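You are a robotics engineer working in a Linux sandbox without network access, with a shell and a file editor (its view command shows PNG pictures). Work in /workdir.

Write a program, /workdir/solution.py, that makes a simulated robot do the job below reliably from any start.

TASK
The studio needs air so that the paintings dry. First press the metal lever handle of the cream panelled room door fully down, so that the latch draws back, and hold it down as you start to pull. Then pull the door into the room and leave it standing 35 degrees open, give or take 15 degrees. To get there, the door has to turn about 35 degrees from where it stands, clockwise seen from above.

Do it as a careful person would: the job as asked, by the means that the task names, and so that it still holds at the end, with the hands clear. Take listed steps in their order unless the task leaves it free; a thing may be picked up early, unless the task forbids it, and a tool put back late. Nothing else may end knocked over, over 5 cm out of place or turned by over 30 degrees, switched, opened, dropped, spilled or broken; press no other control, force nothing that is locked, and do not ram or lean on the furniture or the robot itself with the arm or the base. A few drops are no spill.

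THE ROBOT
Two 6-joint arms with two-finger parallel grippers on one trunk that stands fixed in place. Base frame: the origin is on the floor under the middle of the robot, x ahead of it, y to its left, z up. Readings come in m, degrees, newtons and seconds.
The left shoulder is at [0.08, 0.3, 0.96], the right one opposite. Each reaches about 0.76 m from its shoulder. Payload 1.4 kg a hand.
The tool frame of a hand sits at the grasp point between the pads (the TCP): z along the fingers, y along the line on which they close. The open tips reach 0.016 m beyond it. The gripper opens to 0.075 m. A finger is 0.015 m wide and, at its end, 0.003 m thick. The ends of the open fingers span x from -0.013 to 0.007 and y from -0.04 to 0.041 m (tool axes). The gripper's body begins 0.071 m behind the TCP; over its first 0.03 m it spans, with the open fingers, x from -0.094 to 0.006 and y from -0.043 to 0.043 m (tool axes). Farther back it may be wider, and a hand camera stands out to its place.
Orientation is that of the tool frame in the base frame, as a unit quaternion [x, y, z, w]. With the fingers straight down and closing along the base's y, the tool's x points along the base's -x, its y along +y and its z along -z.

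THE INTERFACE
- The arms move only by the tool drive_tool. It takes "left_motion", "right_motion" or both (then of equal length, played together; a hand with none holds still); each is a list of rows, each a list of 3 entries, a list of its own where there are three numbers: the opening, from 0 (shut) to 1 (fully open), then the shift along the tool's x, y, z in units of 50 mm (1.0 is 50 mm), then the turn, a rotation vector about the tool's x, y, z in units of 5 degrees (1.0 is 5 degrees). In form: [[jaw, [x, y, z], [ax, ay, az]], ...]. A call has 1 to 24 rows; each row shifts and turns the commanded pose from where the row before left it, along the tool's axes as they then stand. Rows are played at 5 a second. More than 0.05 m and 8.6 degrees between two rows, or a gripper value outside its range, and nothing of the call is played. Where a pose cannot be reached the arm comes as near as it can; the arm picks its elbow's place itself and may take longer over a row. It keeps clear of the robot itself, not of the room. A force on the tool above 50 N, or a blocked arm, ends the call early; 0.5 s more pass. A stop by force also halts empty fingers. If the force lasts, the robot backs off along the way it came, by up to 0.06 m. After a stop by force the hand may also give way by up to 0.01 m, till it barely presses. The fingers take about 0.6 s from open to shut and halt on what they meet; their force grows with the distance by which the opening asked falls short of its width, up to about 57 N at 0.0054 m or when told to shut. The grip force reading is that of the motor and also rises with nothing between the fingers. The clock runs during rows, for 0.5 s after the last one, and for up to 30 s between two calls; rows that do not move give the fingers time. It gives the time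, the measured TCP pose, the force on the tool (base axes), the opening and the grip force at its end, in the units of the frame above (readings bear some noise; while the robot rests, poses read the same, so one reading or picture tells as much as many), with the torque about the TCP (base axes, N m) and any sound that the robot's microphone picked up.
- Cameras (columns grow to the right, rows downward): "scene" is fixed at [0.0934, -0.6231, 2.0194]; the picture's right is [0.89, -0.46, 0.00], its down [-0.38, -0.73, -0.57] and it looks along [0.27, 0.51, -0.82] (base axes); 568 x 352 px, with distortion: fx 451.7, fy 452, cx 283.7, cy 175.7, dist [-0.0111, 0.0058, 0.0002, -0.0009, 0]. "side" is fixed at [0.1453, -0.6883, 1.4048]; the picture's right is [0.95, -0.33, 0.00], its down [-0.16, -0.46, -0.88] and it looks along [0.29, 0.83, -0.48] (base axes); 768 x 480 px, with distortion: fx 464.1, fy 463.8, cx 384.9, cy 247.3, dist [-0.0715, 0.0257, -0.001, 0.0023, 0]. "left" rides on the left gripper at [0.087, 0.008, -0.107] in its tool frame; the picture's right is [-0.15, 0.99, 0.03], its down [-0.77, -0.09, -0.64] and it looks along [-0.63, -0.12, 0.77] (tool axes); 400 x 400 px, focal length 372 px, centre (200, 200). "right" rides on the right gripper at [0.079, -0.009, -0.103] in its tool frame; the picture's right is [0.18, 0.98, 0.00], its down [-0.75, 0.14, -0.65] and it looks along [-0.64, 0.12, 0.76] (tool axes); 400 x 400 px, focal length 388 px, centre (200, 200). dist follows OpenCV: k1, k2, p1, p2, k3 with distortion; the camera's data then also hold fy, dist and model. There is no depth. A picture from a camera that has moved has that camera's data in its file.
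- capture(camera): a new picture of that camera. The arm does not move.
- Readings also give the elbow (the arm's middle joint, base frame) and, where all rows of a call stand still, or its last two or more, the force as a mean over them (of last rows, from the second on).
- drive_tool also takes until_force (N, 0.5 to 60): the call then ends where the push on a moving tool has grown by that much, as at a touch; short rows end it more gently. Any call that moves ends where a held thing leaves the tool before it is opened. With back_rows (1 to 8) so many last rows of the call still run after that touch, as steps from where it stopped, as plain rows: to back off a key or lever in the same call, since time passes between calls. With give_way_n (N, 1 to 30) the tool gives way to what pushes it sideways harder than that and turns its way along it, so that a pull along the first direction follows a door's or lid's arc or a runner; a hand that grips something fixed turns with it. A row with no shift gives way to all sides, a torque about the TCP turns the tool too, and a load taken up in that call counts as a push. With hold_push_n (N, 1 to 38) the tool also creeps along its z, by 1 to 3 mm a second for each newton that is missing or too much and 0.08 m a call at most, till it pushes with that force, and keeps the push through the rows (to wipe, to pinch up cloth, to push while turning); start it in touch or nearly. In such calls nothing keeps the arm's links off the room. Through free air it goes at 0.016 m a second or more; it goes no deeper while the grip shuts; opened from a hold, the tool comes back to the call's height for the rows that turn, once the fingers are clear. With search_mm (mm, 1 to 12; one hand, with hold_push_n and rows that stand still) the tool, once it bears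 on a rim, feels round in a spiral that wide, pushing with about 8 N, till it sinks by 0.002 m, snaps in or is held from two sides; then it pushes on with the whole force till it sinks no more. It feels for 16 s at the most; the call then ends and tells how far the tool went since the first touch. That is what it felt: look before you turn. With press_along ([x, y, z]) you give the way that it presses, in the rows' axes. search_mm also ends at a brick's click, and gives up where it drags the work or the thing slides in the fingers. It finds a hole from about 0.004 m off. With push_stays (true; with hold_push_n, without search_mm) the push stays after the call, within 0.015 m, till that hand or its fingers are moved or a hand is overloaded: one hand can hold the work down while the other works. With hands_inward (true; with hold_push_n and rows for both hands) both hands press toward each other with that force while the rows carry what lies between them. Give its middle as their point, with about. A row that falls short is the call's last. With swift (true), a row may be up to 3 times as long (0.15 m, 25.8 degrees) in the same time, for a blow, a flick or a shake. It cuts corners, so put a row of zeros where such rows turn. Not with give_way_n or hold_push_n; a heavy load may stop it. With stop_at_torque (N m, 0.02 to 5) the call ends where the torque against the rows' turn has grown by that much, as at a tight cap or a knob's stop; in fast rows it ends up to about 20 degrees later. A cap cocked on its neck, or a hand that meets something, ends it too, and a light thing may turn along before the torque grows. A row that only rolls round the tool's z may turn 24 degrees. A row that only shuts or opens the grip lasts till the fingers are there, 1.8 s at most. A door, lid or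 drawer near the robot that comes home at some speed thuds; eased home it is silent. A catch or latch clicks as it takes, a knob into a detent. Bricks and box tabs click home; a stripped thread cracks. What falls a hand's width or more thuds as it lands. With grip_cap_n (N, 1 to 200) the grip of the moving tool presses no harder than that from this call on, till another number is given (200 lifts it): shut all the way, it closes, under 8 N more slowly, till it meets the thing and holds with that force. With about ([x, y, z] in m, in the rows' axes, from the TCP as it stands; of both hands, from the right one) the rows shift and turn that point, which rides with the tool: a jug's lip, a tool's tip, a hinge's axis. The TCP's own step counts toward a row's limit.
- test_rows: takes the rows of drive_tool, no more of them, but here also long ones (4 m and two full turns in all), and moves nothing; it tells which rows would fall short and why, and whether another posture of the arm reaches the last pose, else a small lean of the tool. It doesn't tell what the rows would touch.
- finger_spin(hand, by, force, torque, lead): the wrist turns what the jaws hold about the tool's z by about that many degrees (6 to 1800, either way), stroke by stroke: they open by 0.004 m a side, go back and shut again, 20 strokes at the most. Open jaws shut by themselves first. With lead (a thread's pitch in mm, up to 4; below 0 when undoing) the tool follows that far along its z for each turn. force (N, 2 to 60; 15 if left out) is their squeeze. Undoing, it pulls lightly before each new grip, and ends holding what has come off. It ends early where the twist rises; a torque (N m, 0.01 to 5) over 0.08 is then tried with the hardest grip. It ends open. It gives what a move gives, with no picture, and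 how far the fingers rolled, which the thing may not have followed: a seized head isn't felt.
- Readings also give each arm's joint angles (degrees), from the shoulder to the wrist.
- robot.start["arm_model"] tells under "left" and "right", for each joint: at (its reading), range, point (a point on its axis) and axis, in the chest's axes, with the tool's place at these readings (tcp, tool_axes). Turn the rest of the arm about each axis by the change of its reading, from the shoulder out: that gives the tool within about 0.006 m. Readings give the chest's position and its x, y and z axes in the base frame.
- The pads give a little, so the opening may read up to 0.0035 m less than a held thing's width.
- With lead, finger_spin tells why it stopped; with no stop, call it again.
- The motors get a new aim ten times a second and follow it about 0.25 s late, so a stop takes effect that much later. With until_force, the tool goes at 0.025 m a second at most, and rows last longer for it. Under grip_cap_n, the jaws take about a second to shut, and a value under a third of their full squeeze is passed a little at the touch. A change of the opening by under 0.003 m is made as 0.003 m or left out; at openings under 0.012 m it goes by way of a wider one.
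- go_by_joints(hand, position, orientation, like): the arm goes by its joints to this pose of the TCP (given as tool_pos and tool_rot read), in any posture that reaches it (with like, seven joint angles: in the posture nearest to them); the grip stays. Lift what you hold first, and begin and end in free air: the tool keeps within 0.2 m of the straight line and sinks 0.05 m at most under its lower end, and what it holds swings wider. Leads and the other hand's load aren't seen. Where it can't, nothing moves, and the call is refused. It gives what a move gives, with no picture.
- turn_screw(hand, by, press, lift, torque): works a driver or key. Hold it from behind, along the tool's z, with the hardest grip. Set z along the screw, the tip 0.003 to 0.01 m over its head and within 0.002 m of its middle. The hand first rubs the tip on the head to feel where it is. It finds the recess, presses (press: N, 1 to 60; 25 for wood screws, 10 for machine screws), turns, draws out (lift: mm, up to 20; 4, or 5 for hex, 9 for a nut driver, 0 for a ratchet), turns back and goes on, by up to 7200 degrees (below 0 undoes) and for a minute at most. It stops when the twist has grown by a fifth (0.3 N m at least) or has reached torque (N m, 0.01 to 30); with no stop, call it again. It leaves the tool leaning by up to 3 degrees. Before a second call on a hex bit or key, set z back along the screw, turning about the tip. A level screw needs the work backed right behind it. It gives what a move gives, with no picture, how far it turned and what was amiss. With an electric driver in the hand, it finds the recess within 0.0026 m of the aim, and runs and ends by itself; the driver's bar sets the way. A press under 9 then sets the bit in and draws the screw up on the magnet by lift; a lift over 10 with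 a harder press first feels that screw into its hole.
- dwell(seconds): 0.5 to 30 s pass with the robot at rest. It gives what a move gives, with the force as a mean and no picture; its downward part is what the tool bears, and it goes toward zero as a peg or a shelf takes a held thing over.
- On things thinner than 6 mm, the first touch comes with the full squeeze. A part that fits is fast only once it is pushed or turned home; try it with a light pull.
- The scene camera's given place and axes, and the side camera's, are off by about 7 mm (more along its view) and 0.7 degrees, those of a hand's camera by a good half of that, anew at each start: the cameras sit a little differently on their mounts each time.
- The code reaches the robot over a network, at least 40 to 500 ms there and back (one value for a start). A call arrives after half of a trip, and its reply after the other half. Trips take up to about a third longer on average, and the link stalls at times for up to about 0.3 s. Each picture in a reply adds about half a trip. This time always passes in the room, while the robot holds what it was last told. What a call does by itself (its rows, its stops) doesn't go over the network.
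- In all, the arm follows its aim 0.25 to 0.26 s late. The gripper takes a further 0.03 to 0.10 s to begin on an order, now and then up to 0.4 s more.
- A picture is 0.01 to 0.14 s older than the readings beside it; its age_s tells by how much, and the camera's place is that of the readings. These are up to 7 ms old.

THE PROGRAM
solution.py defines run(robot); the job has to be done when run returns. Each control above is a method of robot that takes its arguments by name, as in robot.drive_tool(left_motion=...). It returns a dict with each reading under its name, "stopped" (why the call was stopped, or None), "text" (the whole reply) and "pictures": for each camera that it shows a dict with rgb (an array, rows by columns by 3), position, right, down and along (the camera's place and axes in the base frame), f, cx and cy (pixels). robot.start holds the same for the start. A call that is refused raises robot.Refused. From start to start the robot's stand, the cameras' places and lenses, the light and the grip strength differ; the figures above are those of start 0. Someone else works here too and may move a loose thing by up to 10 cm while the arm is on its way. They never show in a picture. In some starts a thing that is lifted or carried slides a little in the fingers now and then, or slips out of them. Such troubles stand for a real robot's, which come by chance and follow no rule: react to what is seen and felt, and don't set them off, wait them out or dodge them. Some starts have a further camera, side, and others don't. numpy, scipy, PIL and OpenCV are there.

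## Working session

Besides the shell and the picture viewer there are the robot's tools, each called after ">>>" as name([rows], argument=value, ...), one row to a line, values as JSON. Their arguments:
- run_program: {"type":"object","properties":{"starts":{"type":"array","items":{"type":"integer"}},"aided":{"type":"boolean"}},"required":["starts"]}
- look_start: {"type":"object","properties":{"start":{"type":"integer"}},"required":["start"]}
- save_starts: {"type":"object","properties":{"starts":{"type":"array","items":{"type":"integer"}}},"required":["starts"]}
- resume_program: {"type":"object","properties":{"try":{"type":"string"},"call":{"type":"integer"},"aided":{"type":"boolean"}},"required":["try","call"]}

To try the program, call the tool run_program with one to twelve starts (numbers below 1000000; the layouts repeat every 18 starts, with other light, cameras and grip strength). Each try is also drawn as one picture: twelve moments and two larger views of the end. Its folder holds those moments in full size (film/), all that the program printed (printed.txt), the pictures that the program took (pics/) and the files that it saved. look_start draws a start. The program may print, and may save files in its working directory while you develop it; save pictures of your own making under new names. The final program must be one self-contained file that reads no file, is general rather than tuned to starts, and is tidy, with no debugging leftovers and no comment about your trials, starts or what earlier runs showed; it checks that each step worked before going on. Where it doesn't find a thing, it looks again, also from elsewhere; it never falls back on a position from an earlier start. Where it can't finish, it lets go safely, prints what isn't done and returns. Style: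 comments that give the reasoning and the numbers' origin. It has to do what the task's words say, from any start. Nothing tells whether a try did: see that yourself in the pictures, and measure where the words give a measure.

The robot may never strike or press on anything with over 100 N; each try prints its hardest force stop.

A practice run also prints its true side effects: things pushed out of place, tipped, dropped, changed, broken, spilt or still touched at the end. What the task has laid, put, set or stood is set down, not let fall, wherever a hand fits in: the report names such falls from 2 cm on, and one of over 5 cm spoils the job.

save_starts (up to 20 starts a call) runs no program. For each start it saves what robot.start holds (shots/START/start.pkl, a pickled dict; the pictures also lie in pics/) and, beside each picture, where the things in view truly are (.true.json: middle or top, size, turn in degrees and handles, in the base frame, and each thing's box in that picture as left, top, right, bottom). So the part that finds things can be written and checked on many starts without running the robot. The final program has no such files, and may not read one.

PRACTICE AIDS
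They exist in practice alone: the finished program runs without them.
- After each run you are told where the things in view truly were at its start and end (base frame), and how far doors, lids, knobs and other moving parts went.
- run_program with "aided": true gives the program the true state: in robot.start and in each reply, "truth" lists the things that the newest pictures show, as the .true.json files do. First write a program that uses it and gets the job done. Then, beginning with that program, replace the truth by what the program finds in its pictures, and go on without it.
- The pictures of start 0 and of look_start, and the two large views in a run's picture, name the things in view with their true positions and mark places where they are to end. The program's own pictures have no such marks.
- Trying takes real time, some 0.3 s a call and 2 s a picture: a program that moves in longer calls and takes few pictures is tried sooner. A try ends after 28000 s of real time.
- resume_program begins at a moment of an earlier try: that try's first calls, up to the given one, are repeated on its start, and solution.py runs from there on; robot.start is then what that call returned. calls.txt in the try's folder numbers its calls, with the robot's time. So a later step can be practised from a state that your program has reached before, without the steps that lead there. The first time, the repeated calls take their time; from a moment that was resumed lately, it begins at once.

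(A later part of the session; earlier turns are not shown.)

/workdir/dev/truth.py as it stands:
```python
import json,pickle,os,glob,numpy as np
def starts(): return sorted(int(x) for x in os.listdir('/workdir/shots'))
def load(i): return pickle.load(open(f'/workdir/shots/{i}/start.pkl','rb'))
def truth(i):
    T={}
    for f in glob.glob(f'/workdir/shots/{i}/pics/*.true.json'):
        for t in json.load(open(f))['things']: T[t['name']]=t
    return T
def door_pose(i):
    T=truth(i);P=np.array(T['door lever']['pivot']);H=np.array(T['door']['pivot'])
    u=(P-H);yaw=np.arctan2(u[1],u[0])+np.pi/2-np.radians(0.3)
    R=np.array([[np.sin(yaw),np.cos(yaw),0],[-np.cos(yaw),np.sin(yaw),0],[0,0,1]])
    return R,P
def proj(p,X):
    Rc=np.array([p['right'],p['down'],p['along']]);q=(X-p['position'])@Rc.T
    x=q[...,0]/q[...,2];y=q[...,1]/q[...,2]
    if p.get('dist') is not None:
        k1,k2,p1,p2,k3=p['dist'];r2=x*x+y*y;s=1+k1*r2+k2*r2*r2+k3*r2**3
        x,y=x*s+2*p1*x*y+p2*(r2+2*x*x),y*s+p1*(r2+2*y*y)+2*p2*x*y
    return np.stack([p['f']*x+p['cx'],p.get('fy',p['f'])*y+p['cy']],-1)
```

View /workdir/dev/rect.png

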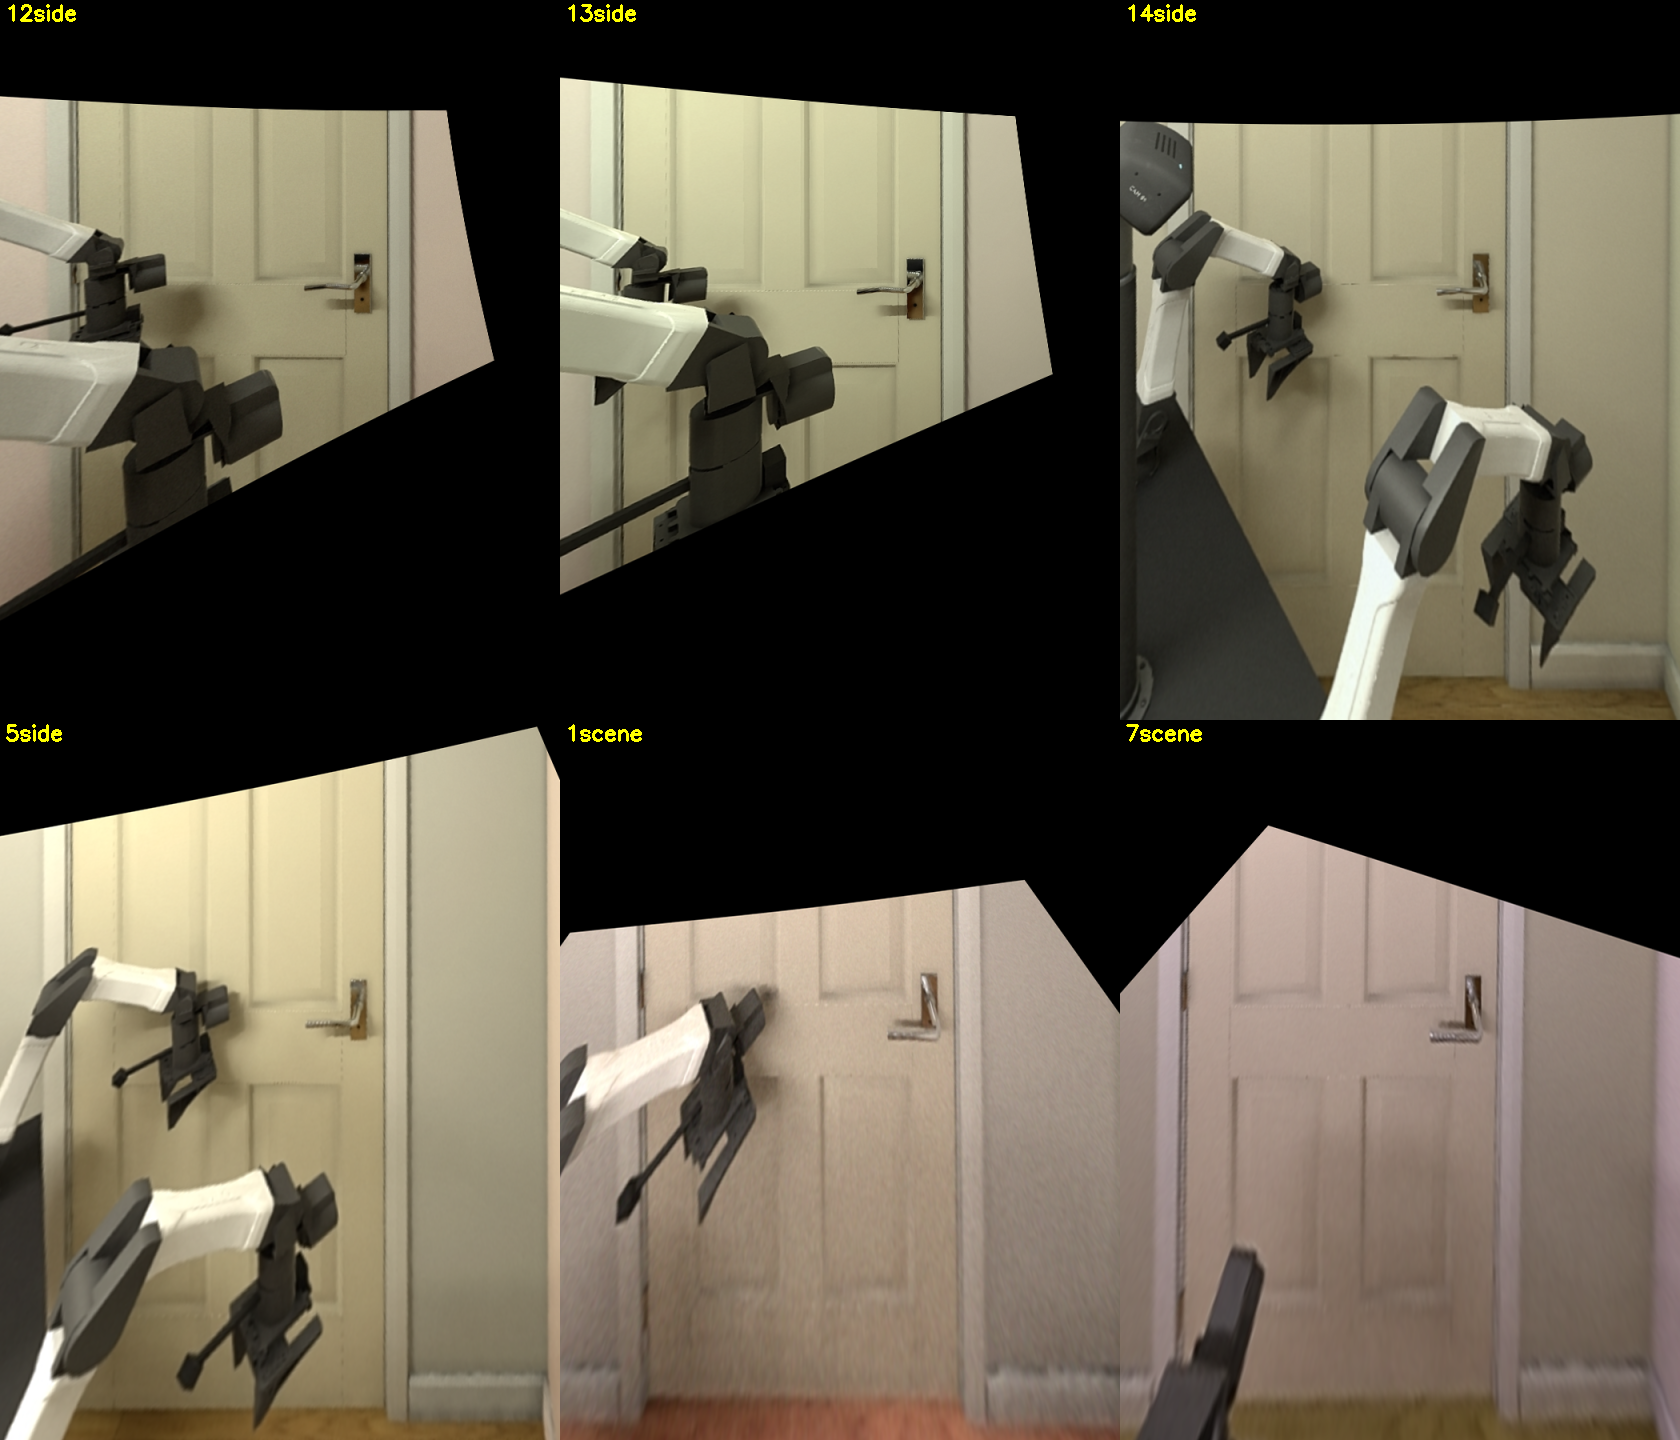

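View /workdir/dev/crop.png

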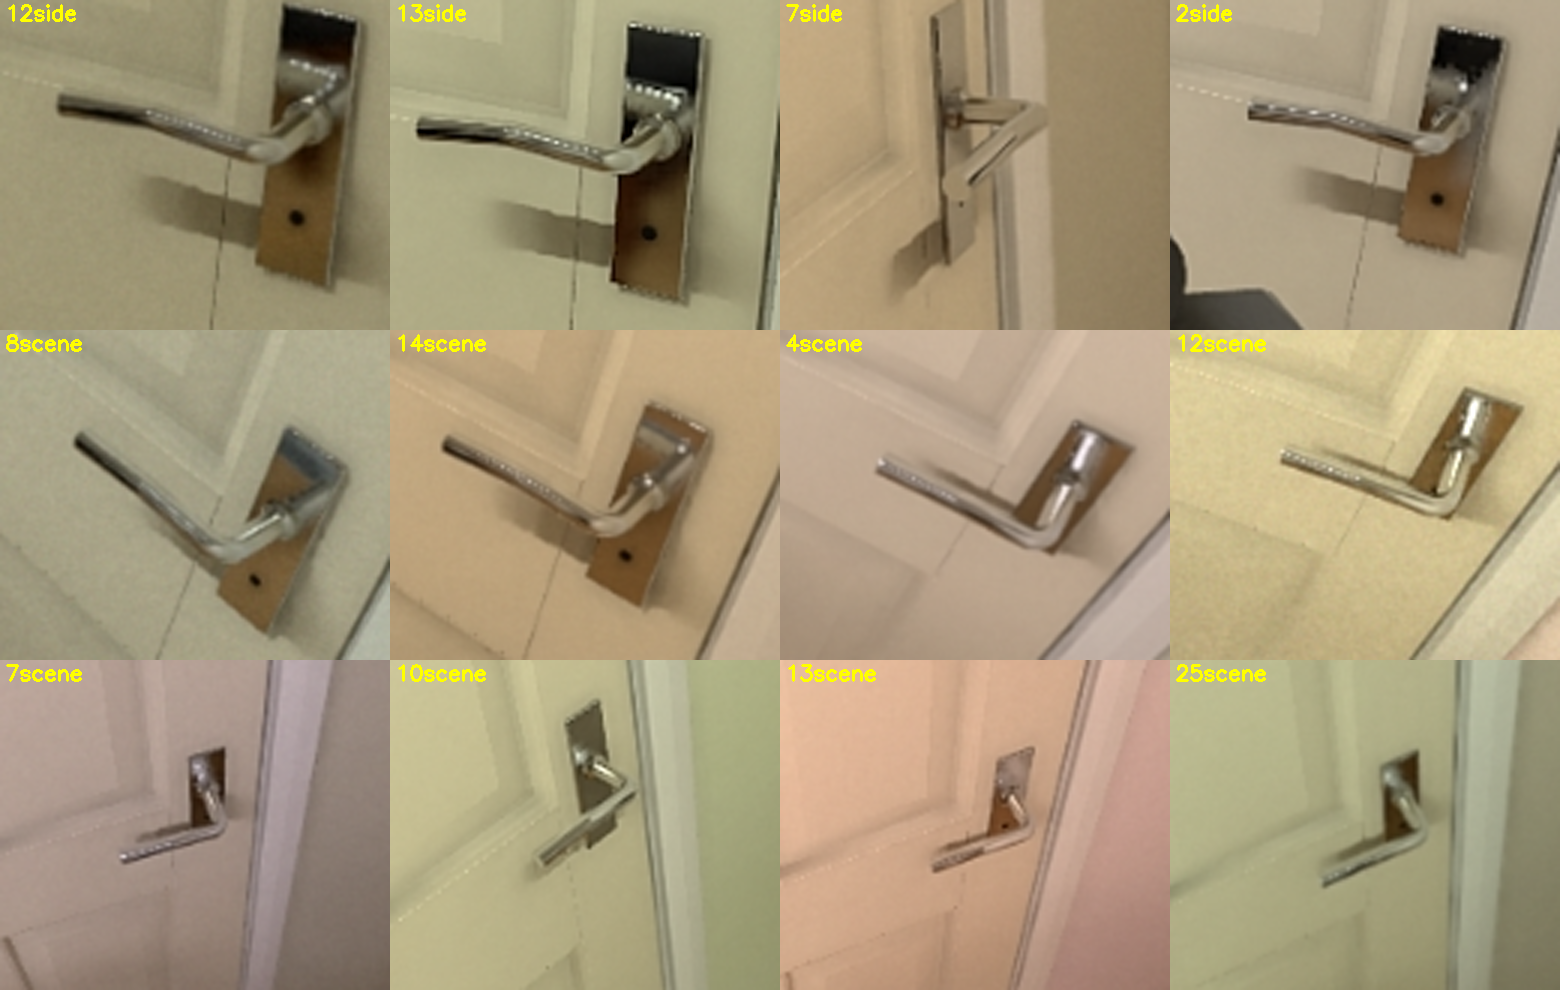

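```bash
cd /workdir && cat > dev/kin.py <<'E'
import numpy as np
from scipy.spatial.transform import Rotation

def unit(v):
    v = np.asarray(v, float)
    return v / np.linalg.norm(v)

def rot(v):
    return Rotation.from_rotvec(v).as_matrix()

def rotvec(R):
    return Rotation.from_matrix(R).as_rotvec()

def pose(R=np.eye(3), p=(0, 0, 0)):
    T = np.eye(4); T[:3, :3] = R; T[:3, 3] = p
    return T

def turn_about(point, axis, deg):
    x, y, z = axis
    K = np.array([[0, -z, y], [z, 0, -x], [-y, x, 0.]])
    a = np.radians(deg)
    R = np.eye(3) + np.sin(a) * K + (1 - np.cos(a)) * K @ K
    return pose(R, point - R @ point)

inv = np.linalg.inv
REAL = [0, 1, 3, 4, 5, 6]

class Chain:
    def __init__(self, start, side):
        m = start['arm_model'][side]
        chest = np.array(start['chest position'])
        self.at = np.array(m['at'])[REAL]
        self.range = np.array(m['range'])[REAL]
        self.point = np.array(m['point'])[REAL] + chest
        self.axis = np.array([unit(m['axis'][i]) for i in REAL])
        self.tool = pose(Rotation.from_matrix(np.array(m['tool_axes']).T).as_matrix(), np.array(m['tcp']) + chest)

    def frames(self, q):
        T = np.eye(4); out = []
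        for p, a, d in zip(self.point, self.axis, q - self.at):
            T = T @ turn_about(p, a, d); out.append(T)
        return out

    def fk(self, q):
        return self.frames(q)[-1] @ self.tool

    def jac(self, q):
        F = self.frames(q); T = F[-1] @ self.tool
        a = np.array([f[:3, :3] @ x for f, x in zip(F, self.axis)])
        p = np.array([f[:3, :3] @ x + f[:3, 3] for f, x in zip(F, self.point)])
        return T, np.vstack([np.cross(a, T[:3, 3] - p).T, a.T])

    def ik(self, goal, q, n=60):
        q = np.array(q, float); W = np.array([1, 1, 1, .2, .2, .2])
        lo = self.range[:, 0].copy(); lo[2] = 16
        for _ in range(n):
            T, J = self.jac(q)
            e = W * np.r_[goal[:3, 3] - T[:3, 3], rotvec(goal[:3, :3] @ T[:3, :3].T)]
            if np.linalg.norm(e) < 1e-4: break
            J = W[:, None] * J
            d = np.degrees(J.T @ np.linalg.solve(J @ J.T + (1e-5 + .02 * e @ e) * np.eye(6), e))
            q = np.clip(q + d * min(1, 20 / np.abs(d).max()), lo, self.range[:, 1])
        return q, np.linalg.norm(e)

def door_frame(P, yaw):
    return pose(rot([0, 0, np.radians(yaw - 90)]), P)

HINGE = np.array([-0.72, -0.002, 0])
def grip_pose(phi, pitch, r=0.085, depth=0.0):
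    f, p = np.radians([phi, pitch])
    z = np.array([np.sin(f), np.cos(f) * np.cos(p), -np.cos(f) * np.sin(p)])
    y = unit(np.cross(z, [-1, 0, 0]))
    return pose(np.array([np.cross(y, z), y, z]).T, np.array([-r, -0.0575, 0.002]) + depth * z)
def swung(a): return turn_about(HINGE, np.array([0, 0, -1.]), a)
def pressed(a): return turn_about(np.zeros(3), np.array([0, -1., 0]), a)
E
cat > dev/reach.py <<'E'
import sys;sys.path.insert(0,'dev')
from truth import *
from kin import *
np.set_printoptions(precision=0,suppress=True,linewidth=220)
for i,side in [(0,'right'),(1,'right'),(11,'right'),(5,'right'),(7,'left'),(10,'left'),(0,'left'),(1,'left')]:
    d=load(i);c=Chain(d,side);D=pose(*door_pose(i))
    for phi in ([10,20,30] if side=='right' else [20,30,40]):
      for pitch in [8]:
        G=grip_pose(phi,pitch,0.09,0.008)
        q=np.array([25,60,60,-30,90,90 if side=='right' else -90.])
        s=f'{i} {side} phi {phi} '
        for T in [G,pressed(40)@G,swung(35)@G,swung(35)@G@pose(p=[0,0,-.07])]:
            q,e=c.ik(D@T,q); s+=f'{q} {e*1000:.0f} | '
        print(s)
E
python3 dev/reach.py
```

```text
0 right phi 10 [25. 79. 16.  9. 78. 86.] 193 | [25. 85. 16. -7. 80. 49.] 186 | [ 51. -11. 153. -40. 138.  97.] 0 | [ 65. -25. 157. -25. 153. 104.] 0 | 
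0 right phi 20 [28. 78. 16.  8. 90. 87.] 183 | [ 27.  84.  25. -26.  91.  50.] 0 | [ 55.  -7. 148. -35. 153. 102.] 0 | [ 71. -15. 146.  -7. 167. 118.] 11 | 
0 right phi 30 [ 30.  77.  19.   2. 104.  88.] 0 | [ 29.  86.  27. -36. 100.  49.] 0 | [ 59.  -2. 140. -19. 166. 114.] 0 | [ 72.  -4. 131.  29. 174. 118.] 123 | 
1 right phi 10 [22. 80. 16.  8. 79. 87.] 193 | [22. 87. 16. -8. 81. 49.] 188 | [ 50.  -7. 152. -43. 141.  99.] 0 | [ 64. -19. 156. -27. 156. 106.] 0 | 
1 right phi 20 [25. 79. 16.  7. 92. 87.] 184 | [ 24.  87.  21. -25.  92.  50.] 0 | [ 54.  -3. 147. -35. 156. 104.] 0 | [ 69. -10. 143.  -2. 169. 118.] 36 | 
1 right phi 30 [ 28.  79.  16.   2. 105.  88.] 30 | [ 26.  91.  19. -33. 102.  48.] 0 | [ 57.   1. 138. -14. 168. 118.] 8 | [ 69.  -0. 130.  29. 175. 118.] 134 | 
11 right phi 10 [ 25.  54.  63. -19.  83.  88.] 0 | [ 24.  59.  68. -38.  85.  49.] 0 | [ 63. -21. 157. -27. 155. 106.] 0 | [ 82. -27. 149.  21. 170. 118.] 83 | 
11 right phi 20 [ 27.  51.  68. -22.  95.  88.] 0 | [ 27.  61.  72. -49.  95.  49.] 0 | [ 67. -15. 148.  -5. 168. 118.] 21 | [ 80. -16. 140.  37. 174. 118.] 148 | 
11 right phi 30 [ 30.  51.  69. -22. 108.  88.] 0 | [ 29.  65.  71. -59. 104.  48.] 0 | [ 67.  -7. 136.  28. 174. 118.] 126 | [ 77. -10. 139.  29. 178. 118.] 142 | 
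5 right phi 10 [ 23.  57.  56. -14.  73.  86.] 0 | [ 23.  62.  61. -34.  75.  49.] 0 | [ 45. -34. 164. -30. 129.  95.] 0 | [ 65. -55. 165.  -5. 149. 102.] 0 | 
5 right phi 20 [ 26.  53.  63. -19.  86.  87.] 0 | [ 25.  62.  67. -46.  85.  50.] 0 | [ 52. -29. 161. -29. 146.  99.] 0 | [ 74. -39. 157.   6. 166. 118.] 7 | 
5 right phi 30 [ 29.  51.  67. -21.  98.  87.] 0 | [ 27.  65.  69. -57.  95.  50.] 0 | [ 58. -22. 155. -21. 161. 107.] 0 | [ 75. -24. 144.  35. 174. 118.] 119 | 
7 left phi 20 [ 29.  78.  16.   8. 103. -85.] 178 | [ 29.  88.  16. -21. 103. -51.] 71 | [ 20. -17. 158. -42.  60. -92.] 0 | [  8. -39. 165. -26.  47. -94.] 0 | 
7 left phi 30 [ 26.  71.  30.  -4.  90. -86.] 0 | [ 27.  85.  29. -37.  93. -52.] 0 | [ 14. -14. 156. -42.  43. -93.] 0 | [ -2. -29. 160. -26.  27. -99.] 0 | 
7 left phi 40 [ 23.  68.  36.  -8.  77. -86.] 0 | [ 25.  90.  25. -44.  83. -51.] 0 | [  8.  -9. 152. -39.  28. -97.] 0 | [  -8.  -18.  151.  -13.   13. -114.] 0 | 
10 left phi 20 [ 28.  66.  39.  -7.  95. -87.] 0 | [ 29.  73.  45. -35.  96. -51.] 0 | [  7. -19. 157. -36.  39. -97.] 0 | [ -10.  -33.  158.  -16.   23. -106.] 0 | 
10 left phi 30 [ 26.  63.  45. -11.  82. -87.] 0 | [ 27.  75.  48. -46.  86. -50.] 0 | [   2.  -14.  152.  -31.   24. -102.] 0 | [ -15.  -20.  145.   10.    9. -118.] 49 | 
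10 left phi 40 [ 23.  62.  47. -12.  70. -87.] 0 | [ 25.  80.  44. -54.  76. -49.] 0 | [  -2.   -8.  143.  -13.   12. -117.] 0 | [ -14.   -9.  135.   33.    4. -118.] 130 | 
0 left phi 20 [ 31.  81.  16.  14. 146. -76.] 163 | [ 31.  99.  16. -15. 145. -59.] 61 | [ 69.  24. 112. -31. 150. -74.] 0 | [ 78.  17. 117. -23. 159. -68.] 0 | 
0 left phi 30 [ 30.  72.  27.   1. 136. -79.] 0 | [ 30. 100.  16. -29. 137. -65.] 29 | [ 68.  20. 120. -39. 139. -78.] 0 | [ 77.  11. 129. -37. 148. -75.] 0 | 
0 left phi 40 [ 28.  60.  52. -15. 125. -81.] 0 | [ 29.  86.  33. -54. 127. -69.] 0 | [ 66.  16. 127. -45. 127. -80.] 0 | [ 73.   4. 138. -44. 135. -79.] 0 | 
1 left phi 20 [ 32.  91.  16.  14. 139. -81.] 89 | [ 32.  95.  16. -20. 141. -57.] 187 | [ 68.  26. 113. -36. 144. -77.] 0 | [ 76.  18. 121. -32. 153. -72.] 0 | 
1 left phi 30 [ 31.  90.  16.  14. 131. -81.] 55 | [ 31.  97.  16. -31. 133. -63.] 183 | [ 66.  21. 121. -43. 133. -79.] 0 | [ 74.  11. 132. -42. 141. -77.] 0 | 
1 left phi 40 [ 29.  73.  29.  -5. 121. -81.] 0 | [ 30. 105.  16. -32. 122. -66.] 60 | [ 63.  18. 127. -48. 120. -81.] 0 | [ 70.   6. 140. -48. 127. -80.] 0 | 
```

```bash
cd /workdir && python3 - <<'E'
s=open('dev/kin.py').read()
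a=s.index("    def ik(self"); b=s.index("def door_frame")
s=s[:a]+'''    def ik(self, goal, q, n=60):
        W = np.array([1, 1, 1, .2, .2, .2])
        lo = self.range[:, 0].copy(); lo[2] = 16
        def miss(q):
            T, J = self.jac(q)
            return W * np.r_[goal[:3, 3] - T[:3, 3], rotvec(goal[:3, :3] @ T[:3, :3].T)], W[:, None] * J
        q = np.array(q, float); e, J = miss(q); lam = 1e-3
        for _ in range(n):
            if np.linalg.norm(e) < 1e-4 or lam > 10: break
            d = np.degrees(np.linalg.solve(J.T @ J + lam * np.eye(6), J.T @ e))
            q2 = np.clip(q + d * min(1, 20 / np.abs(d).max()), lo, self.range[:, 1])
            e2, J2 = miss(q2)
            if e2 @ e2 < e @ e: q, e, J, lam = q2, e2, J2, lam / 4
            else: lam *= 8
        return q, np.linalg.norm(e)

'''+s[b:]
open('dev/kin.py','w').write(s)
E
python3 dev/reach.py | cut -c1-90 | head -20
cat dev/kin.py > solution.py; cat >> solution.py <<'E'

import pickle
np.set_printoptions(precision=3, suppress=True, linewidth=200)
LOG = []
class Arm:
    def __init__(self, robot, side):
        self.robot, self.side = robot, side
        self.chain = Chain(robot.start, side)
        self.take(robot.start)
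        self.cmd = self.T.copy()
    def take(self, r):
        s = self.side
        self.r = r
        self.T = pose(Rotation.from_quat(r[s + '_tool_rot']).as_matrix(), r[s + '_tool_pos'])
        self.q = np.array(r[s + '_joint angles'])[REAL]
        self.F = np.array(r[s + '_ft_force'])
    def follow(self, path, jaw, step=0.03, turn=6, tag='', **kw):
        rows = []
        for G in path:
            A = self.cmd
            dp = G[:3, 3] - A[:3, 3]; dr = rotvec(A[:3, :3].T @ G[:3, :3])
            n = max(1, int(np.ceil(max(np.linalg.norm(dp) / step, np.degrees(np.linalg.norm(dr)) / turn))))
            for k in range(1, n + 1):
                B = pose(A[:3, :3] @ rot(dr * k / n), A[:3, 3] + dp * k / n)
                d = inv(self.cmd) @ B
                rows.append([jaw, (d[:3, 3] / .05).tolist(), (np.degrees(rotvec(d[:3, :3])) / 5).tolist()])
                self.cmd = B
        for i in range(0, len(rows), 24):
            r = self.robot.drive_tool(**{self.side + '_motion': rows[i:i + 24]}, **kw)
            self.take(r)
            if r['stopped']: print('STOPPED', r['text']); break
        self.report(tag)
        return r
    def report(self, tag):
        r = self.r; s = self.side
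        qc, e = self.chain.ik(self.cmd, self.q)
        tr = {t['name']: t.get('now') for t in r.get('truth', [])}
        print(tag, 't', r['t'], 'pos', self.T[:3, 3], 'err mm', np.round(1000 * (self.T[:3, 3] - self.cmd[:3, 3]), 1), 'deg', np.round(np.degrees(rotvec(self.cmd[:3, :3].T @ self.T[:3, :3])), 1),
              '\n    q', self.q, 'dq', np.round(self.q - qc, 1), 'F', self.F, 'M', r[s + '_wrist_torque'], 'open', r[s + '_opening'], r[s + '_grasp_force'], tr, list(r['pictures']))
    def shot(self, cam, tag):
        r = self.robot.capture(camera=cam)
        LOG.append((tag, cam, r, self.T.copy(), self.q.copy()))
        print('  shot', tag, cam, {t['name']: t.get('now') for t in r.get('truth', [])})
        return r

def run(robot):
    T = {t['name']: t for t in robot.start['truth']}
    P = np.array(T['door lever']['pivot']); u = P - T['door']['pivot']
    yaw = np.degrees(np.arctan2(u[1], u[0])) + 89.7
    D = door_frame(P, yaw)
    side = 'right' if yaw > 22 else 'left'
    arm = Arm(robot, side); idle = Arm(robot, 'left' if side == 'right' else 'right')
    q0 = idle.q.copy()
    q1 = np.array([35, -8, 103, 85, 90, 0.]); q2 = np.array([80, -8, 103, 85, 90, 0.])
    print(idle.chain.fk(q1), idle.chain.fk(q2))
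    path = [idle.chain.fk(q) for q in list(np.linspace(q0, q1, 9)[1:]) + list(np.linspace(q1, q2, 9)[1:])]
    r = idle.follow(path, 1, tag='park')
    print(r['text'])
    G = grip_pose(25, 8, 0.09, 0.008)
    q = np.array([25, 60, 60, -30, 90, 90 if side == 'right' else -90.])
    look = D @ G @ pose(p=[0, 0, -.18])
    ql, e = arm.chain.ik(look, q)
    arm.follow([arm.chain.fk(q) for q in np.linspace(arm.q, ql, 24)[1:]], 1, turn=8, tag='look')
    print(arm.shot(side, 'look18')['text']); arm.shot('scene', 'look18')
    for back in [.12, .08, .05]:
        arm.follow([D @ G @ pose(p=[0, 0, -back])], 1, step=.015, tag=f'back{back}')
        arm.shot(side, f'back{back}')
    arm.follow([arm.cmd] * 3, 1, tag='still')
    arm.follow([arm.cmd] * 3, 1, tag='still')
    for k in range(3):
        arm.follow([pose(p=[0, 0, .004]) @ arm.cmd], 1, tag='up4')
    print(robot.test_rows(**{side + '_motion': [[1, [0, 0, .1], [0, 0, 0]]] * 16})['text'])
    arm.follow([arm.cmd @ pose(p=[0, 0, .05])], 1, step=.008, tag='at')
    arm.shot(side, 'at'); arm.shot('scene', 'at'); arm.shot('side', 'at')
    arm.follow([arm.cmd] * 2, 0, tag='closed')
    arm.shot(side, 'closed')
    for a in [10, 20, 30, 40, 50, 60]:
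        r = arm.follow([D @ pressed(b) @ G for b in [a - 5, a]], 0, tag=f'press{a}')
        arm.shot(side, f'press{a}')
    print(r['text'])
    arm.shot('scene', 'pressed'); arm.shot('side', 'pressed')
    for a in [1, 2, 4, 8]:
        r = arm.follow([D @ swung(a) @ pressed(60) @ G], 0, step=.008, tag=f'pull{a}')
        arm.shot(side, f'pull{a}')
    arm.follow([D @ swung(8) @ pressed(b) @ G for b in range(55, -1, -5)], 0, tag='up')
    arm.shot(side, 'up')
    for a in [17, 26, 35]:
        arm.follow([D @ swung(b) @ grip_pose(25 - (b - 8), 8, .09, .008) for b in np.linspace(a - 9, a, 7)[1:]], 0, tag=f'pull{a}')
        arm.shot(side, f'pull{a}')
    arm.follow([arm.cmd] * 2, 1, tag='open')
    arm.shot(side, 'open')
    arm.follow([arm.cmd @ pose(p=[0, 0, -.06])], 1, step=.01, tag='retreat')
    arm.shot(side, 'end'); arm.shot('scene', 'end')
    pickle.dump(LOG, open('log.pkl', 'wb'))
E
```

```text
0 right phi 10 [26. 79. 16.  2. 80. 87.] 13 | [ 25.  85.  16. -12.  82.  49.] 6 | [ 51. -1
0 right phi 20 [28. 78. 16.  3. 91. 87.] 4 | [ 27.  84.  25. -26.  91.  50.] 0 | [ 55.  -7
0 right phi 30 [ 30.  77.  19.   2. 104.  88.] 0 | [ 29.  86.  27. -36. 100.  49.] 0 | [ 5
1 right phi 10 [23. 80. 16.  1. 81. 88.] 12 | [ 23.  86.  16. -13.  83.  49.] 6 | [ 50.  -
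1 right phi 20 [25. 79. 16.  2. 93. 88.] 4 | [ 24.  87.  21. -25.  92.  50.] 0 | [ 54.  -3
1 right phi 30 [ 28.  79.  16.   2. 105.  88.] 0 | [ 26.  91.  19. -33. 102.  48.] 0 | [ 5
11 right phi 10 [ 25.  54.  63. -19.  83.  88.] 0 | [ 24.  59.  68. -38.  85.  49.] 0 | [ 
11 right phi 20 [ 27.  51.  68. -22.  95.  88.] 0 | [ 27.  61.  72. -49.  95.  49.] 0 | [ 
11 right phi 30 [ 30.  51.  69. -22. 108.  88.] 0 | [ 29.  65.  71. -59. 104.  48.] 0 | [ 
5 right phi 10 [ 23.  57.  56. -14.  73.  86.] 0 | [ 23.  62.  61. -34.  75.  49.] 0 | [ 4
5 right phi 20 [ 26.  53.  63. -19.  86.  87.] 0 | [ 25.  62.  67. -46.  85.  50.] 0 | [ 5
5 right phi 30 [ 29.  51.  67. -21.  98.  87.] 0 | [ 27.  65.  69. -57.  95.  50.] 0 | [ 5
7 left phi 20 [ 28.  78.  16.   3. 102. -86.] 5 | [ 29.  88.  16. -21. 103. -51.] 1 | [ 20
7 left phi 30 [ 26.  71.  30.  -4.  90. -86.] 0 | [ 27.  85.  29. -37.  93. -52.] 0 | [ 14
7 left phi 40 [ 23.  68.  36.  -8.  77. -86.] 0 | [ 25.  90.  25. -44.  83. -51.] 0 | [  8
10 left phi 20 [ 28.  66.  39.  -7.  95. -87.] 0 | [ 29.  73.  45. -35.  96. -51.] 0 | [  
10 left phi 30 [ 26.  63.  45. -11.  82. -87.] 0 | [ 27.  75.  48. -46.  86. -50.] 0 | [  
10 left phi 40 [ 23.  62.  47. -12.  70. -87.] 0 | [ 25.  80.  44. -54.  76. -49.] 0 | [  
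0 left phi 20 [ 31.  78.  16.   6. 144. -79.] 18 | [ 31.  89.  16. -26. 144. -59.] 17 | [ 
0 left phi 30 [ 30.  72.  27.   1. 136. -79.] 0 | [ 30.  92.  16. -37. 136. -65.] 4 | [ 68
```

>>> run_program(starts=[0], aided=true)

```text
start 0: the program ran to its end; ended at 49 s after 57 calls; force stops 0; side effects: none; picture: runs/003_start0/film.png
truly, at the start (base frame, m): door lever middle [0.805, 0.114, 1.024], turned to -0.0 degrees (shut 0.0, open 40.0); door middle [0.594, 0.311, 1.002], turned to 0.0 degrees (shut 0.0, open 100.0)
truly, at the end (base frame, m): door lever middle [0.441, -0.103, 1.024], turned to -0.0 degrees (shut 0.0, open 40.0); door middle [0.388, 0.181, 1.002], turned to 36.2 degrees (shut 0.0, open 100.0)
truly, parts that move: door lever turns from 0 (shut) to 40 (open) degrees: -0 at the start, -0 to 40 on the way, -0 at the end; door turns from 0 (shut) to 100 (open) degrees: 0 at the start, 0 to 36.2 on the way, 36.2 at the end
4.1   9.    8.5] deg [ 1.4 -0.3  9.2] 
    q [ 27.   71.2  62.8 -61.1  94.9  39.4] dq [ 1.2 -3.1  5.  -1.3  2.5  8.9] F [5.8 5.2 0.4] M [0.69, 0.77, -0.32] open 0.016 57.1 {'door lever': 40.0, 'door': 4.5} []
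  shot pull4 right {'door lever': 40.0, 'door': 4.5}
pull8 t 36.0 pos [0.666 0.017 0.956] err mm [-14.   10.5   7.9] deg [1.5 0.2 9. ] 
    q [ 27.6  61.5  83.6 -71.9  99.2  37.9] dq [ 1.5 -2.6  3.4  0.2  2.7  8.7] F [5.8 4.1 1. ] M [0.7, 0.65, -0.24] open 0.016 56.8 {'door lever': 40.0, 'door': 8.6} []
  shot pull8 right {'door lever': 40.0, 'door': 8.6}
up t 39.1 pos [0.65  0.034 1.017] err mm [-2.9 -5.3 -7.2] deg [ 0.8 -1.5 -5.2] 
    q [ 30.4  43.5  82.3 -27.6 108.2  83.8] dq [ 0.2 -0.8  1.5 -0.1  1.8 -4.9] F [0.7 1.9 0.7] M [-1.22, -1.26, -0.31] open 0.0164 57.1 {'door lever': -0.0, 'door': 8.6} []
  shot up right {'door lever': -0.0, 'door': 8.6}
pull17 t 41.1 pos [ 0.562 -0.013  1.015] err mm [-4.4 -4.1 -8.6] deg [ 3.  -1.5 -4.8] 
    q [ 30.8  23.6 113.  -35.5 108.5  86.3] dq [ 0.5 -1.3  0.1  4.3  2.1 -3.8] F [5.  4.7 0.4] M [-1.21, -0.72, -0.36] open 0.0168 57.0 {'door lever': -0.0, 'door': 17.7} []
  shot pull17 right {'door lever': -0.0, 'door': 17.7}
pull26 t 43.1 pos [ 0.467 -0.048  1.015] err mm [-6.5 -3.8 -9.1] deg [ 3.9 -1.2 -6.2] 
    q [ 34.1   4.3 136.9 -38.7 111.2  87.1] dq [ 0.7 -2.5 -0.6  7.1  1.8 -4.7] F [ 5.6  8.1 -0.3] M [-1.31, -1.12, -0.83] open 0.0164 57.1 {'door lever': -0.0, 'door': 26.8} []
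  shot pull26 right {'door lever': -0.0, 'door': 26.8}
pull35 t 45.1 pos [ 0.367 -0.067  1.014] err mm [ -9.5  -3.3 -10.1] deg [ 5.5  0.3 -7. ] 
    q [ 43.3 -18.6 154.1 -30.2 118.5  90.7] dq [ 0.5 -4.9 -2.1 13.2 -0.1 -4. ] F [ 3.5  7.  -0.2] M [-1.29, -0.74, -0.34] open 0.0156 57.0 {'door lever': -0.0, 'door': 36.2} []
  shot pull35 right {'door lever': -0.0, 'door': 36.2}
open t 46.6 pos [ 0.369 -0.067  1.034] err mm [-7.  -3.   9.6] deg [2.9 0.3 2. ] 
    q [ 43.1 -19.4 154.2 -32.5 118.3  98.2] dq [ 0.3 -5.7 -2.  10.9 -0.3  3.5] F [ 0.1  1.4 -0.4] M [-0.11, 0.02, -0.04] open 0.0749 0.1 {'door lever': -0.0, 'door': 36.2} []
  shot open right {'door lever': -0.0, 'door': 36.2}
retreat t 48.8 pos [ 0.315 -0.08   1.054] err mm [-3.9 -2.6 21.5] deg [1.5 0.5 3.2] 
    q [ 52.1 -37.3 158.7 -19.5 127.1 100.7] dq [ 0.  -5.4 -4.3 11.5 -0.6  4.2] F [ 2.9  0.5 -0.3] M [0.07, -0.07, 0.08] open 0.0749 0.1 {'door lever': -0.0, 'door': 36.2} []
  shot end right {'door lever': -0.0, 'door': 36.2}
  shot end scene {'door lever': -0.0, 'door': 36.2}
```

```bash
cd /workdir/runs/003_start0 && ls . pics | head -80 | tr '\n' ' '; head -c 9000 printed.txt; cat calls.txt | head -8 | cut -c1-200
```

```text
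.: calls.txt film film.png log.pkl pics printed.txt solution.py  pics: 000_left.json 000_left.png 000_right.json 000_right.png 000_scene.json 000_scene.png 000_side.json 000_side.png 004_right.json 004_right.png 005_scene.json 005_scene.png 007_right.json 007_right.png 009_right.json 009_right.png 011_right.json 011_right.png 021_right.json 021_right.png 022_scene.json 022_scene.png 023_side.json 023_side.png 025_right.json 025_right.png 027_right.json 027_right.png 029_right.json 029_right.png 032_right.json 032_right.png 034_right.json 034_right.png 036_right.json 036_right.png 038_right.json 038_right.png 039_scene.json 039_scene.png 040_side.json 040_side.png 042_right.json 042_right.png 044_right.json 044_right.png 046_right.json 046_right.png 049_right.json 049_right.png 051_right.json 051_right.png 054_right.json 054_right.png 056_right.json 056_right.png 058_right.json 058_right.png 061_right.json 061_right.png 063_right.json 063_right.png 064_scene.json 064_scene.png [[-0.819  0.574 -0.     0.215]
 [ 0.574  0.819  0.     0.192]
 [ 0.     0.    -1.     1.02 ]
 [ 0.     0.     0.     1.   ]] [[-0.174  0.985  0.     0.093]
 [ 0.985  0.174  0.     0.114]
 [ 0.     0.    -1.     1.02 ]
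 [ 0.     0.     0.     1.   ]]
park t 3.8 pos [0.093 0.112 1.019] err mm [-0.  -2.9 -0.3] deg [ 0.  -0.3 -0.1] 
    q [ 80.1  -7.6 102.7  84.6  90.    0.1] dq [ 0.1  0.4 -0.3 -0.4 -0.   0.1] F [ 1.4 -2.7  2.3] M [-0.05, 0.07, -0.01] open 0.0749 0.0 {'door lever': -0.0, 'door': 0.0} []
t: 3.8
left_tool_pos: [0.0928, 0.1115, 1.0193]
left_tool_rot: [0.642, 0.767, -0.002, 0.002]
left_ft_force: [1.4, -2.7, 2.3]
left_wrist_torque: [-0.05, 0.07, -0.01]
left_opening: 0.0749
left_grasp_force: 0.0
left_joint angles: [80.1, -7.6, 0.0, 102.7, 84.6, 90.0, 0.1]
left_elbow: [0.0571, 0.315, 1.222]
right_tool_pos: [0.3965, -0.3008, 0.8844]
right_tool_rot: [0.001, 1.0, 0.004, -0.002]
right_ft_force: [-0.2, 0.2, 0.8]
right_wrist_torque: [-0.01, -0.01, -0.02]
right_opening: 0.0749
right_grasp_force: 0.1
right_joint angles: [-0.3, 26.8, 0.0, 93.4, 60.0, 89.6, -0.2]
right_elbow: [0.199, -0.3012, 1.1959]
left joints allow a turn about the tool's z of: [110.0, -110.0]
chest position: [0.0001, -0.0, 0.9601]
chest axes: [[1.0, 0.0, 0.0], [0.0, 1.0, 0.0], [0.0, 0.0, 1.0]]
look t 9.2 pos [0.558 0.028 1.041] err mm [ 1.5 -0.9 -6. ] deg [ 0.8  0.1 -0.2] 
    q [ 32.   25.1 107.5 -34.5 100.3  87.9] dq [-0.3  0.5 -0.1  0.3 -0.2 -0.1] F [4.1 3.  1.1] M [-0.01, 0.11, -0.01] open 0.0749 0.1 {'door lever': -0.0, 'door': 0.0} []
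  shot look18 right {'door lever': -0.0, 'door': 0.0}
taken
  shot look18 scene {'door lever': -0.0, 'door': 0.0}
back0.12 t 11.2 pos [0.607 0.051 1.044] err mm [-4.4  0.   4.7] deg [-0.7 -0.1  0.2] 
    q [ 31.2  35.9  91.3 -30.6  99.6  87.8] dq [ 0.2 -1.   1.3 -1.   0.4  0. ] F [-7.  -3.2 -1.5] M [0.04, -0.11, -0.03] open 0.0749 0.0 {'door lever': -0.0, 'door': 0.0} []
  shot back0.12 right {'door lever': -0.0, 'door': 0.0}
back0.08 t 12.5 pos [0.644 0.066 1.04 ] err mm [-4.2  0.4  6.1] deg [-0.8 -0.2  0.2] 
    q [ 30.6  44.7  76.9 -25.   98.9  87.8] dq [ 0.3 -1.1  1.2 -0.8  0.4  0.1] F [-8.6 -4.5 -1.1] M [0.09, -0.1, -0.05] open 0.0749 0.1 {'door lever': -0.0, 'door': 0.0} []
  shot back0.08 right {'door lever': -0.0, 'door': 0.0}
back0.05 t 13.9 pos [0.673 0.077 1.038] err mm [-3.1  1.   7.8] deg [-0.8 -0.1  0.3] 
    q [ 30.1  52.6  63.2 -19.3  98.4  87.8] dq [ 0.3 -1.   0.8 -0.6  0.3  0.2] F [-9.2 -5.3  0.3] M [0.1, -0.06, -0.07] open 0.0749 0.0 {'door lever': -0.0, 'door': 0.0} []
  shot back0.05 right {'door lever': -0.0, 'door': 0.0}
still t 15.3 pos [0.673 0.077 1.038] err mm [-3.1  1.   8. ] deg [-0.7 -0.2  0.3] 
    q [ 30.1  52.6  63.2 -19.3  98.4  87.8] dq [ 0.3 -1.   0.8 -0.6  0.3  0.2] F [-7.5 -3.4 -0.7] M [0.05, -0.05, -0.06] open 0.0749 0.1 {'door lever': -0.0, 'door': 0.0} []
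still t 16.5 pos [0.673 0.077 1.038] err mm [-3.1  1.   8. ] deg [-0.7 -0.2  0.3] 
    q [ 30.1  52.6  63.2 -19.3  98.4  87.8] dq [ 0.3 -1.   0.8 -0.6  0.3  0.2] F [-7.4 -3.4 -0.3] M [0.05, -0.05, -0.04] open 0.0749 0.1 {'door lever': -0.0, 'door': 0.0} []
up4 t 17.3 pos [0.673 0.077 1.038] err mm [-3.3  1.1  3.2] deg [-0.5 -0.1  0.3] 
    q [ 30.1  52.6  63.1 -18.8  98.4  87.8] dq [ 0.3 -0.7  1.1 -0.8  0.3  0.2] F [-5.5 -2.3 -1.1] M [0.05, -0.05, -0.01] open 0.0749 0.0 {'door lever': -0.0, 'door': 0.0} []
up4 t 18.1 pos [0.674 0.077 1.041] err mm [-2.5  1.   2.5] deg [-0.5 -0.1  0.1] 
    q [ 30.   52.6  62.4 -18.1  98.4  87.8] dq [ 0.2 -0.5  1.  -0.9  0.3  0.2] F [-0.4  0.1 -0.1] M [0.0, 0.01, -0.03] open 0.0749 0.0 {'door lever': -0.0, 'door': 0.0} []
up4 t 18.9 pos [0.674 0.077 1.041] err mm [-2.2  1.  -0.9] deg [-0.2 -0.1  0.1] 
    q [ 30.   52.6  61.9 -17.4  98.4  87.8] dq [ 0.2 -0.3  1.  -0.9  0.3  0.2] F [-3.1 -1.5 -1.3] M [0.05, -0.05, -0.02] open 0.0749 0.0 {'door lever': -0.0, 'door': 0.0} []
right hand would fall short: row 10, 11, 12, 13, 14, 15, 16 (row 10: the arm is stretched; short by 0.003 m and 0.0 degrees; no clear posture reaches the last pose from here)
at t 21.0 pos [0.717 0.094 1.043] err mm [-5.  -0.4  6.9] deg [-0.5 -0.2  0. ] 
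    q [29.3 75.3 17.8  3.6 97.7 87.5] dq [ 0.1 -1.7  1.8 -0.4  0.2 -0.1] F [-3.8 -2.2  1.3] M [0.02, -0.07, -0.05] open 0.0749 0.0 {'door lever': -0.0, 'door': -0.0} []
  shot at right {'door lever': -0.0, 'door': -0.0}
  shot at scene {'door lever': -0.0, 'door': -0.0}
  shot at side {'door lever': -0.0, 'door': -0.0}
closed t 22.9 pos [0.718 0.09  1.033] err mm [-4.5 -4.4 -3.1] deg [ 1.7 -0.5 -3. ] 
    q [29.1 76.2 15.8  6.9 97.9 84.8] dq [-0.1 -0.8 -0.2  2.9  0.4 -2.8] F [-7.6 -4.7  2.5] M [-0.14, -0.99, -0.5] open 0.0175 56.6 {'door lever': -0.0, 'door': -0.0} []
  shot closed right {'door lever': -0.0, 'door': -0.0}
press10 t 24.1 pos [0.72  0.093 1.007] err mm [-2.8 -0.8 -1.5] deg [ 0.5  0.3 -0.2] 
    q [ 29.3  72.9  32.3 -11.7  98.2  77.7] dq [-0.1 -1.7  3.3 -1.  -0.3 -0.3] F [24.2 13.3  0.3] M [-0.54, 0.92, 0.27] open 0.016 56.7 {'door lever': 1.8, 'door': 0.2} []
  shot press10 right {'door lever': 1.9, 'door': 0.2}
press20 t 25.3 pos [0.722 0.091 1.005] err mm [-3.7 -0.3 10.3] deg [-0.4  0.1  3. ] 
    q [ 29.3  73.3  36.1 -21.4  98.3  71.3] dq [ 0.  -2.3  3.1 -1.3 -0.2  3. ] F [25.4 15.5  1.8] M [0.29, 0.57, 0.5] open 0.016 57.2 {'door lever': 8.2, 'door': 0.2} []
  shot press20 right {'door lever': 8.2, 'door': 0.2}
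press30 t 26.4 pos [0.726 0.088 0.992] err mm [-4.3  1.1 11.3] deg [ 0.2 -0.   4.6] 
    q [ 29.   76.1  35.9 -27.8  97.7  63.4] dq [ 0.2 -2.6  3.2 -0.5  0.3  4.6] F [16.5  9.5  1.5] M [0.73, 0.52, 0.49] open 0.016 56.5 {'door lever': 16.1, 'door': 0.2} []
  shot press30 right {'door lever': 16.1, 'door': 0.2}
press40 t 27.6 pos [0.731 0.085 0.978] err mm [-5.6  3.6 10. ] deg [0.5 0.1 5.6] 
    q [ 28.5  80.5  32.7 -32.8  96.   55. ] dq [ 0.4 -3.3  4.7 -0.9  0.6  5.6] F [0.4 1.4 2.2] M [0.87, 0.54, 0.48] open 0.016 57.0 {'door lever': 24.9, 'door': 0.2} []
  shot press40 right {'door lever': 24.9, 'door': 0.2}
press50 t 28.8 pos [0.735 0.082 0.967] err mm [-9.2  8.   9.5] deg [-0.7  0.1  4.4] 
    q [ 27.7  87.8  23.7 -35.9  92.5  44.6] dq [ 0.6 -4.3  7.7 -3.9  0.   4.2] F [-7.8 -2.   2.9] M [0.76, 0.19, 0.0] open 0.016 57.1 {'door lever': 36.2, 'door': 0.0} []
  shot press50 right {'door lever': 36.2, 'door': 0.0}
press60 t 30.0 pos [0.738 0.074 0.965] err mm [-15.    8.4  16.6] deg [ 0.7 -0.8  9.7] 
    q [ 26.9  93.1  15.8 -36.7  90.7  41.2] dq [ 1.  -0.8 -0.2  0.1  1.7  9.6] F [-6.8 -3.2  2.8] M [0.66, 0.75, -0.15] open 0.016 57.2 {'door lever': 40.0, 'door': -0.0} []
  shot press60 right {'door lever': 40.0, 'door': -0.0}
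t: 30.0
left_tool_pos: [0.0929, 0.1116, 1.0193]
left_tool_rot: [0.642, 0.767, -0.002, 0.002]
left_ft_force: [1.3, -2.2, 2.1]
left_wrist_torque: [-0.03, 0.02, -0.04]
left_opening: 0.0749
left_grasp_force: 0.1
left_joint angles: [80.1, -7.6, 0.0, 102.7, 84.6, 90.0, 0.1]
left_elbow: [0.0571, 0.315, 1.222]
right_tool_pos: [0.7384, 0.0738, 0.9651]
right_tool_rot: [0.078, 0.584, 0.449, 0.672]
right_ft_force: [-6.8, -3.2, 2.8]
right_wrist_torque: [0.66, 0.75, -0.15]
right_opening: 0.016
right_grasp_force: 57.2
right_joint angles: [26.9, 93.1, 0.0, 15.8, -36.7, 90.7, 41.2]
right_elbow: [0.3131, -0.1721, 0.946]
right hand out of reach, approached as far as the arm can: row 2 (row 2: the arm can't take that pose from this posture; short by 0.005 m and 3.0 degrees)
right joints allow a turn about the tool's z of: [0.0, -60.0]
chest position: [-0.0003, -0.0001, 0.96]
chest axes: [[1.0, 0.0, 0.0004], [0.0, 1.0, 0.0002], [-0.0004, -0.0002, 1.0]]
  shot pressed scene {'door lever': 40.0, 'door': -0.0}
  shot pressed side {'door lever': 40.0, 'door': -0.0}
pull1 t 31.5 pos [0.731 0.065 0.958] err mm [-13.9   7.7   9. ] deg [ 1.4 -0.4  9.4] 
    q [ 26.9  82.8  38.  -48.   91.9  40.5] dq [ 1.1 -7.2 13.2 -5.5  2.3  9.1] F [1.1 1.8 0.8] M [0.73, 0.72, -0.05] open 0.016 57.2 {'door lever': 40.0, 'door': 1.5} []
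  shot pull1 right {'door lever': 40.0, 'door': 1.5}
pull2 t 32.7 pos [0.722 0.058 0.958] err mm [-14.    8.1   9.6] deg [ 1.4 -0.4  9.4] 
    q [ 26.9  77.9  48.2 -53.3  92.8  40.1] dq [ 1.1 -4.5  7.6 -2.6  2.3  9. ] F [13.2  9.1 -0.1] M [0.85, 0.57, -0.41] open 0.016 57.1 {'door lever': 40.0, 'door': 2.5} []
  shot pull2 right {'door lever': 40.0, 'door': 2.5}
pull4 t 34.0 pos [0.704 0.043 0.957] err mm [-14.1   9.    8.5] deg [ 1.4 -0.3  9.2] 
    q [ 27.   71.2  62.8 -61.1  94.9  39.4] dq [ 1.2 -3.1  5.  -1.3  2.5  8.9] F [5.8 5.2 0.4] M [0.69, 0.77, -0.32] open 0.016 57.1 {'door lever': 40.0, 'door': 4.5} []
  shot pull4 right {'door lever': 40.0, 'door': 4.5}
pull8 t 36.0 pos [0.666 0.017 0.956] err mm [-14.   10.5   7.9] deg [1.5 0.2 9. ] 
    q [ 27.6  61.5  83.6 -71.9  99.2  37.9] dq [ 1.5 -2.6  3.4  0.2  2.7  8.7] F [5.8 4.1 1. ] M [0.7, 0.65, -0.24] open 0.016 56.8 {'door lever': 40.0, 'door': 8.6} []
  shot pull8 right {'door lever': 40.0, 'door': 8.6}
up t 39.1 pos [0.65  0.034 1.017] err mm [-2.9 -5.3 -7.2] deg [ 0.8 -1.5 -5.2] 
    q 1 3.8 s drive_tool
2 9.2 s drive_tool
3 9.3 s capture
4 9.5 s capture
5 11.2 s drive_tool
6 11.3 s capture
7 12.5 s drive_tool
8 12.6 s capture
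```

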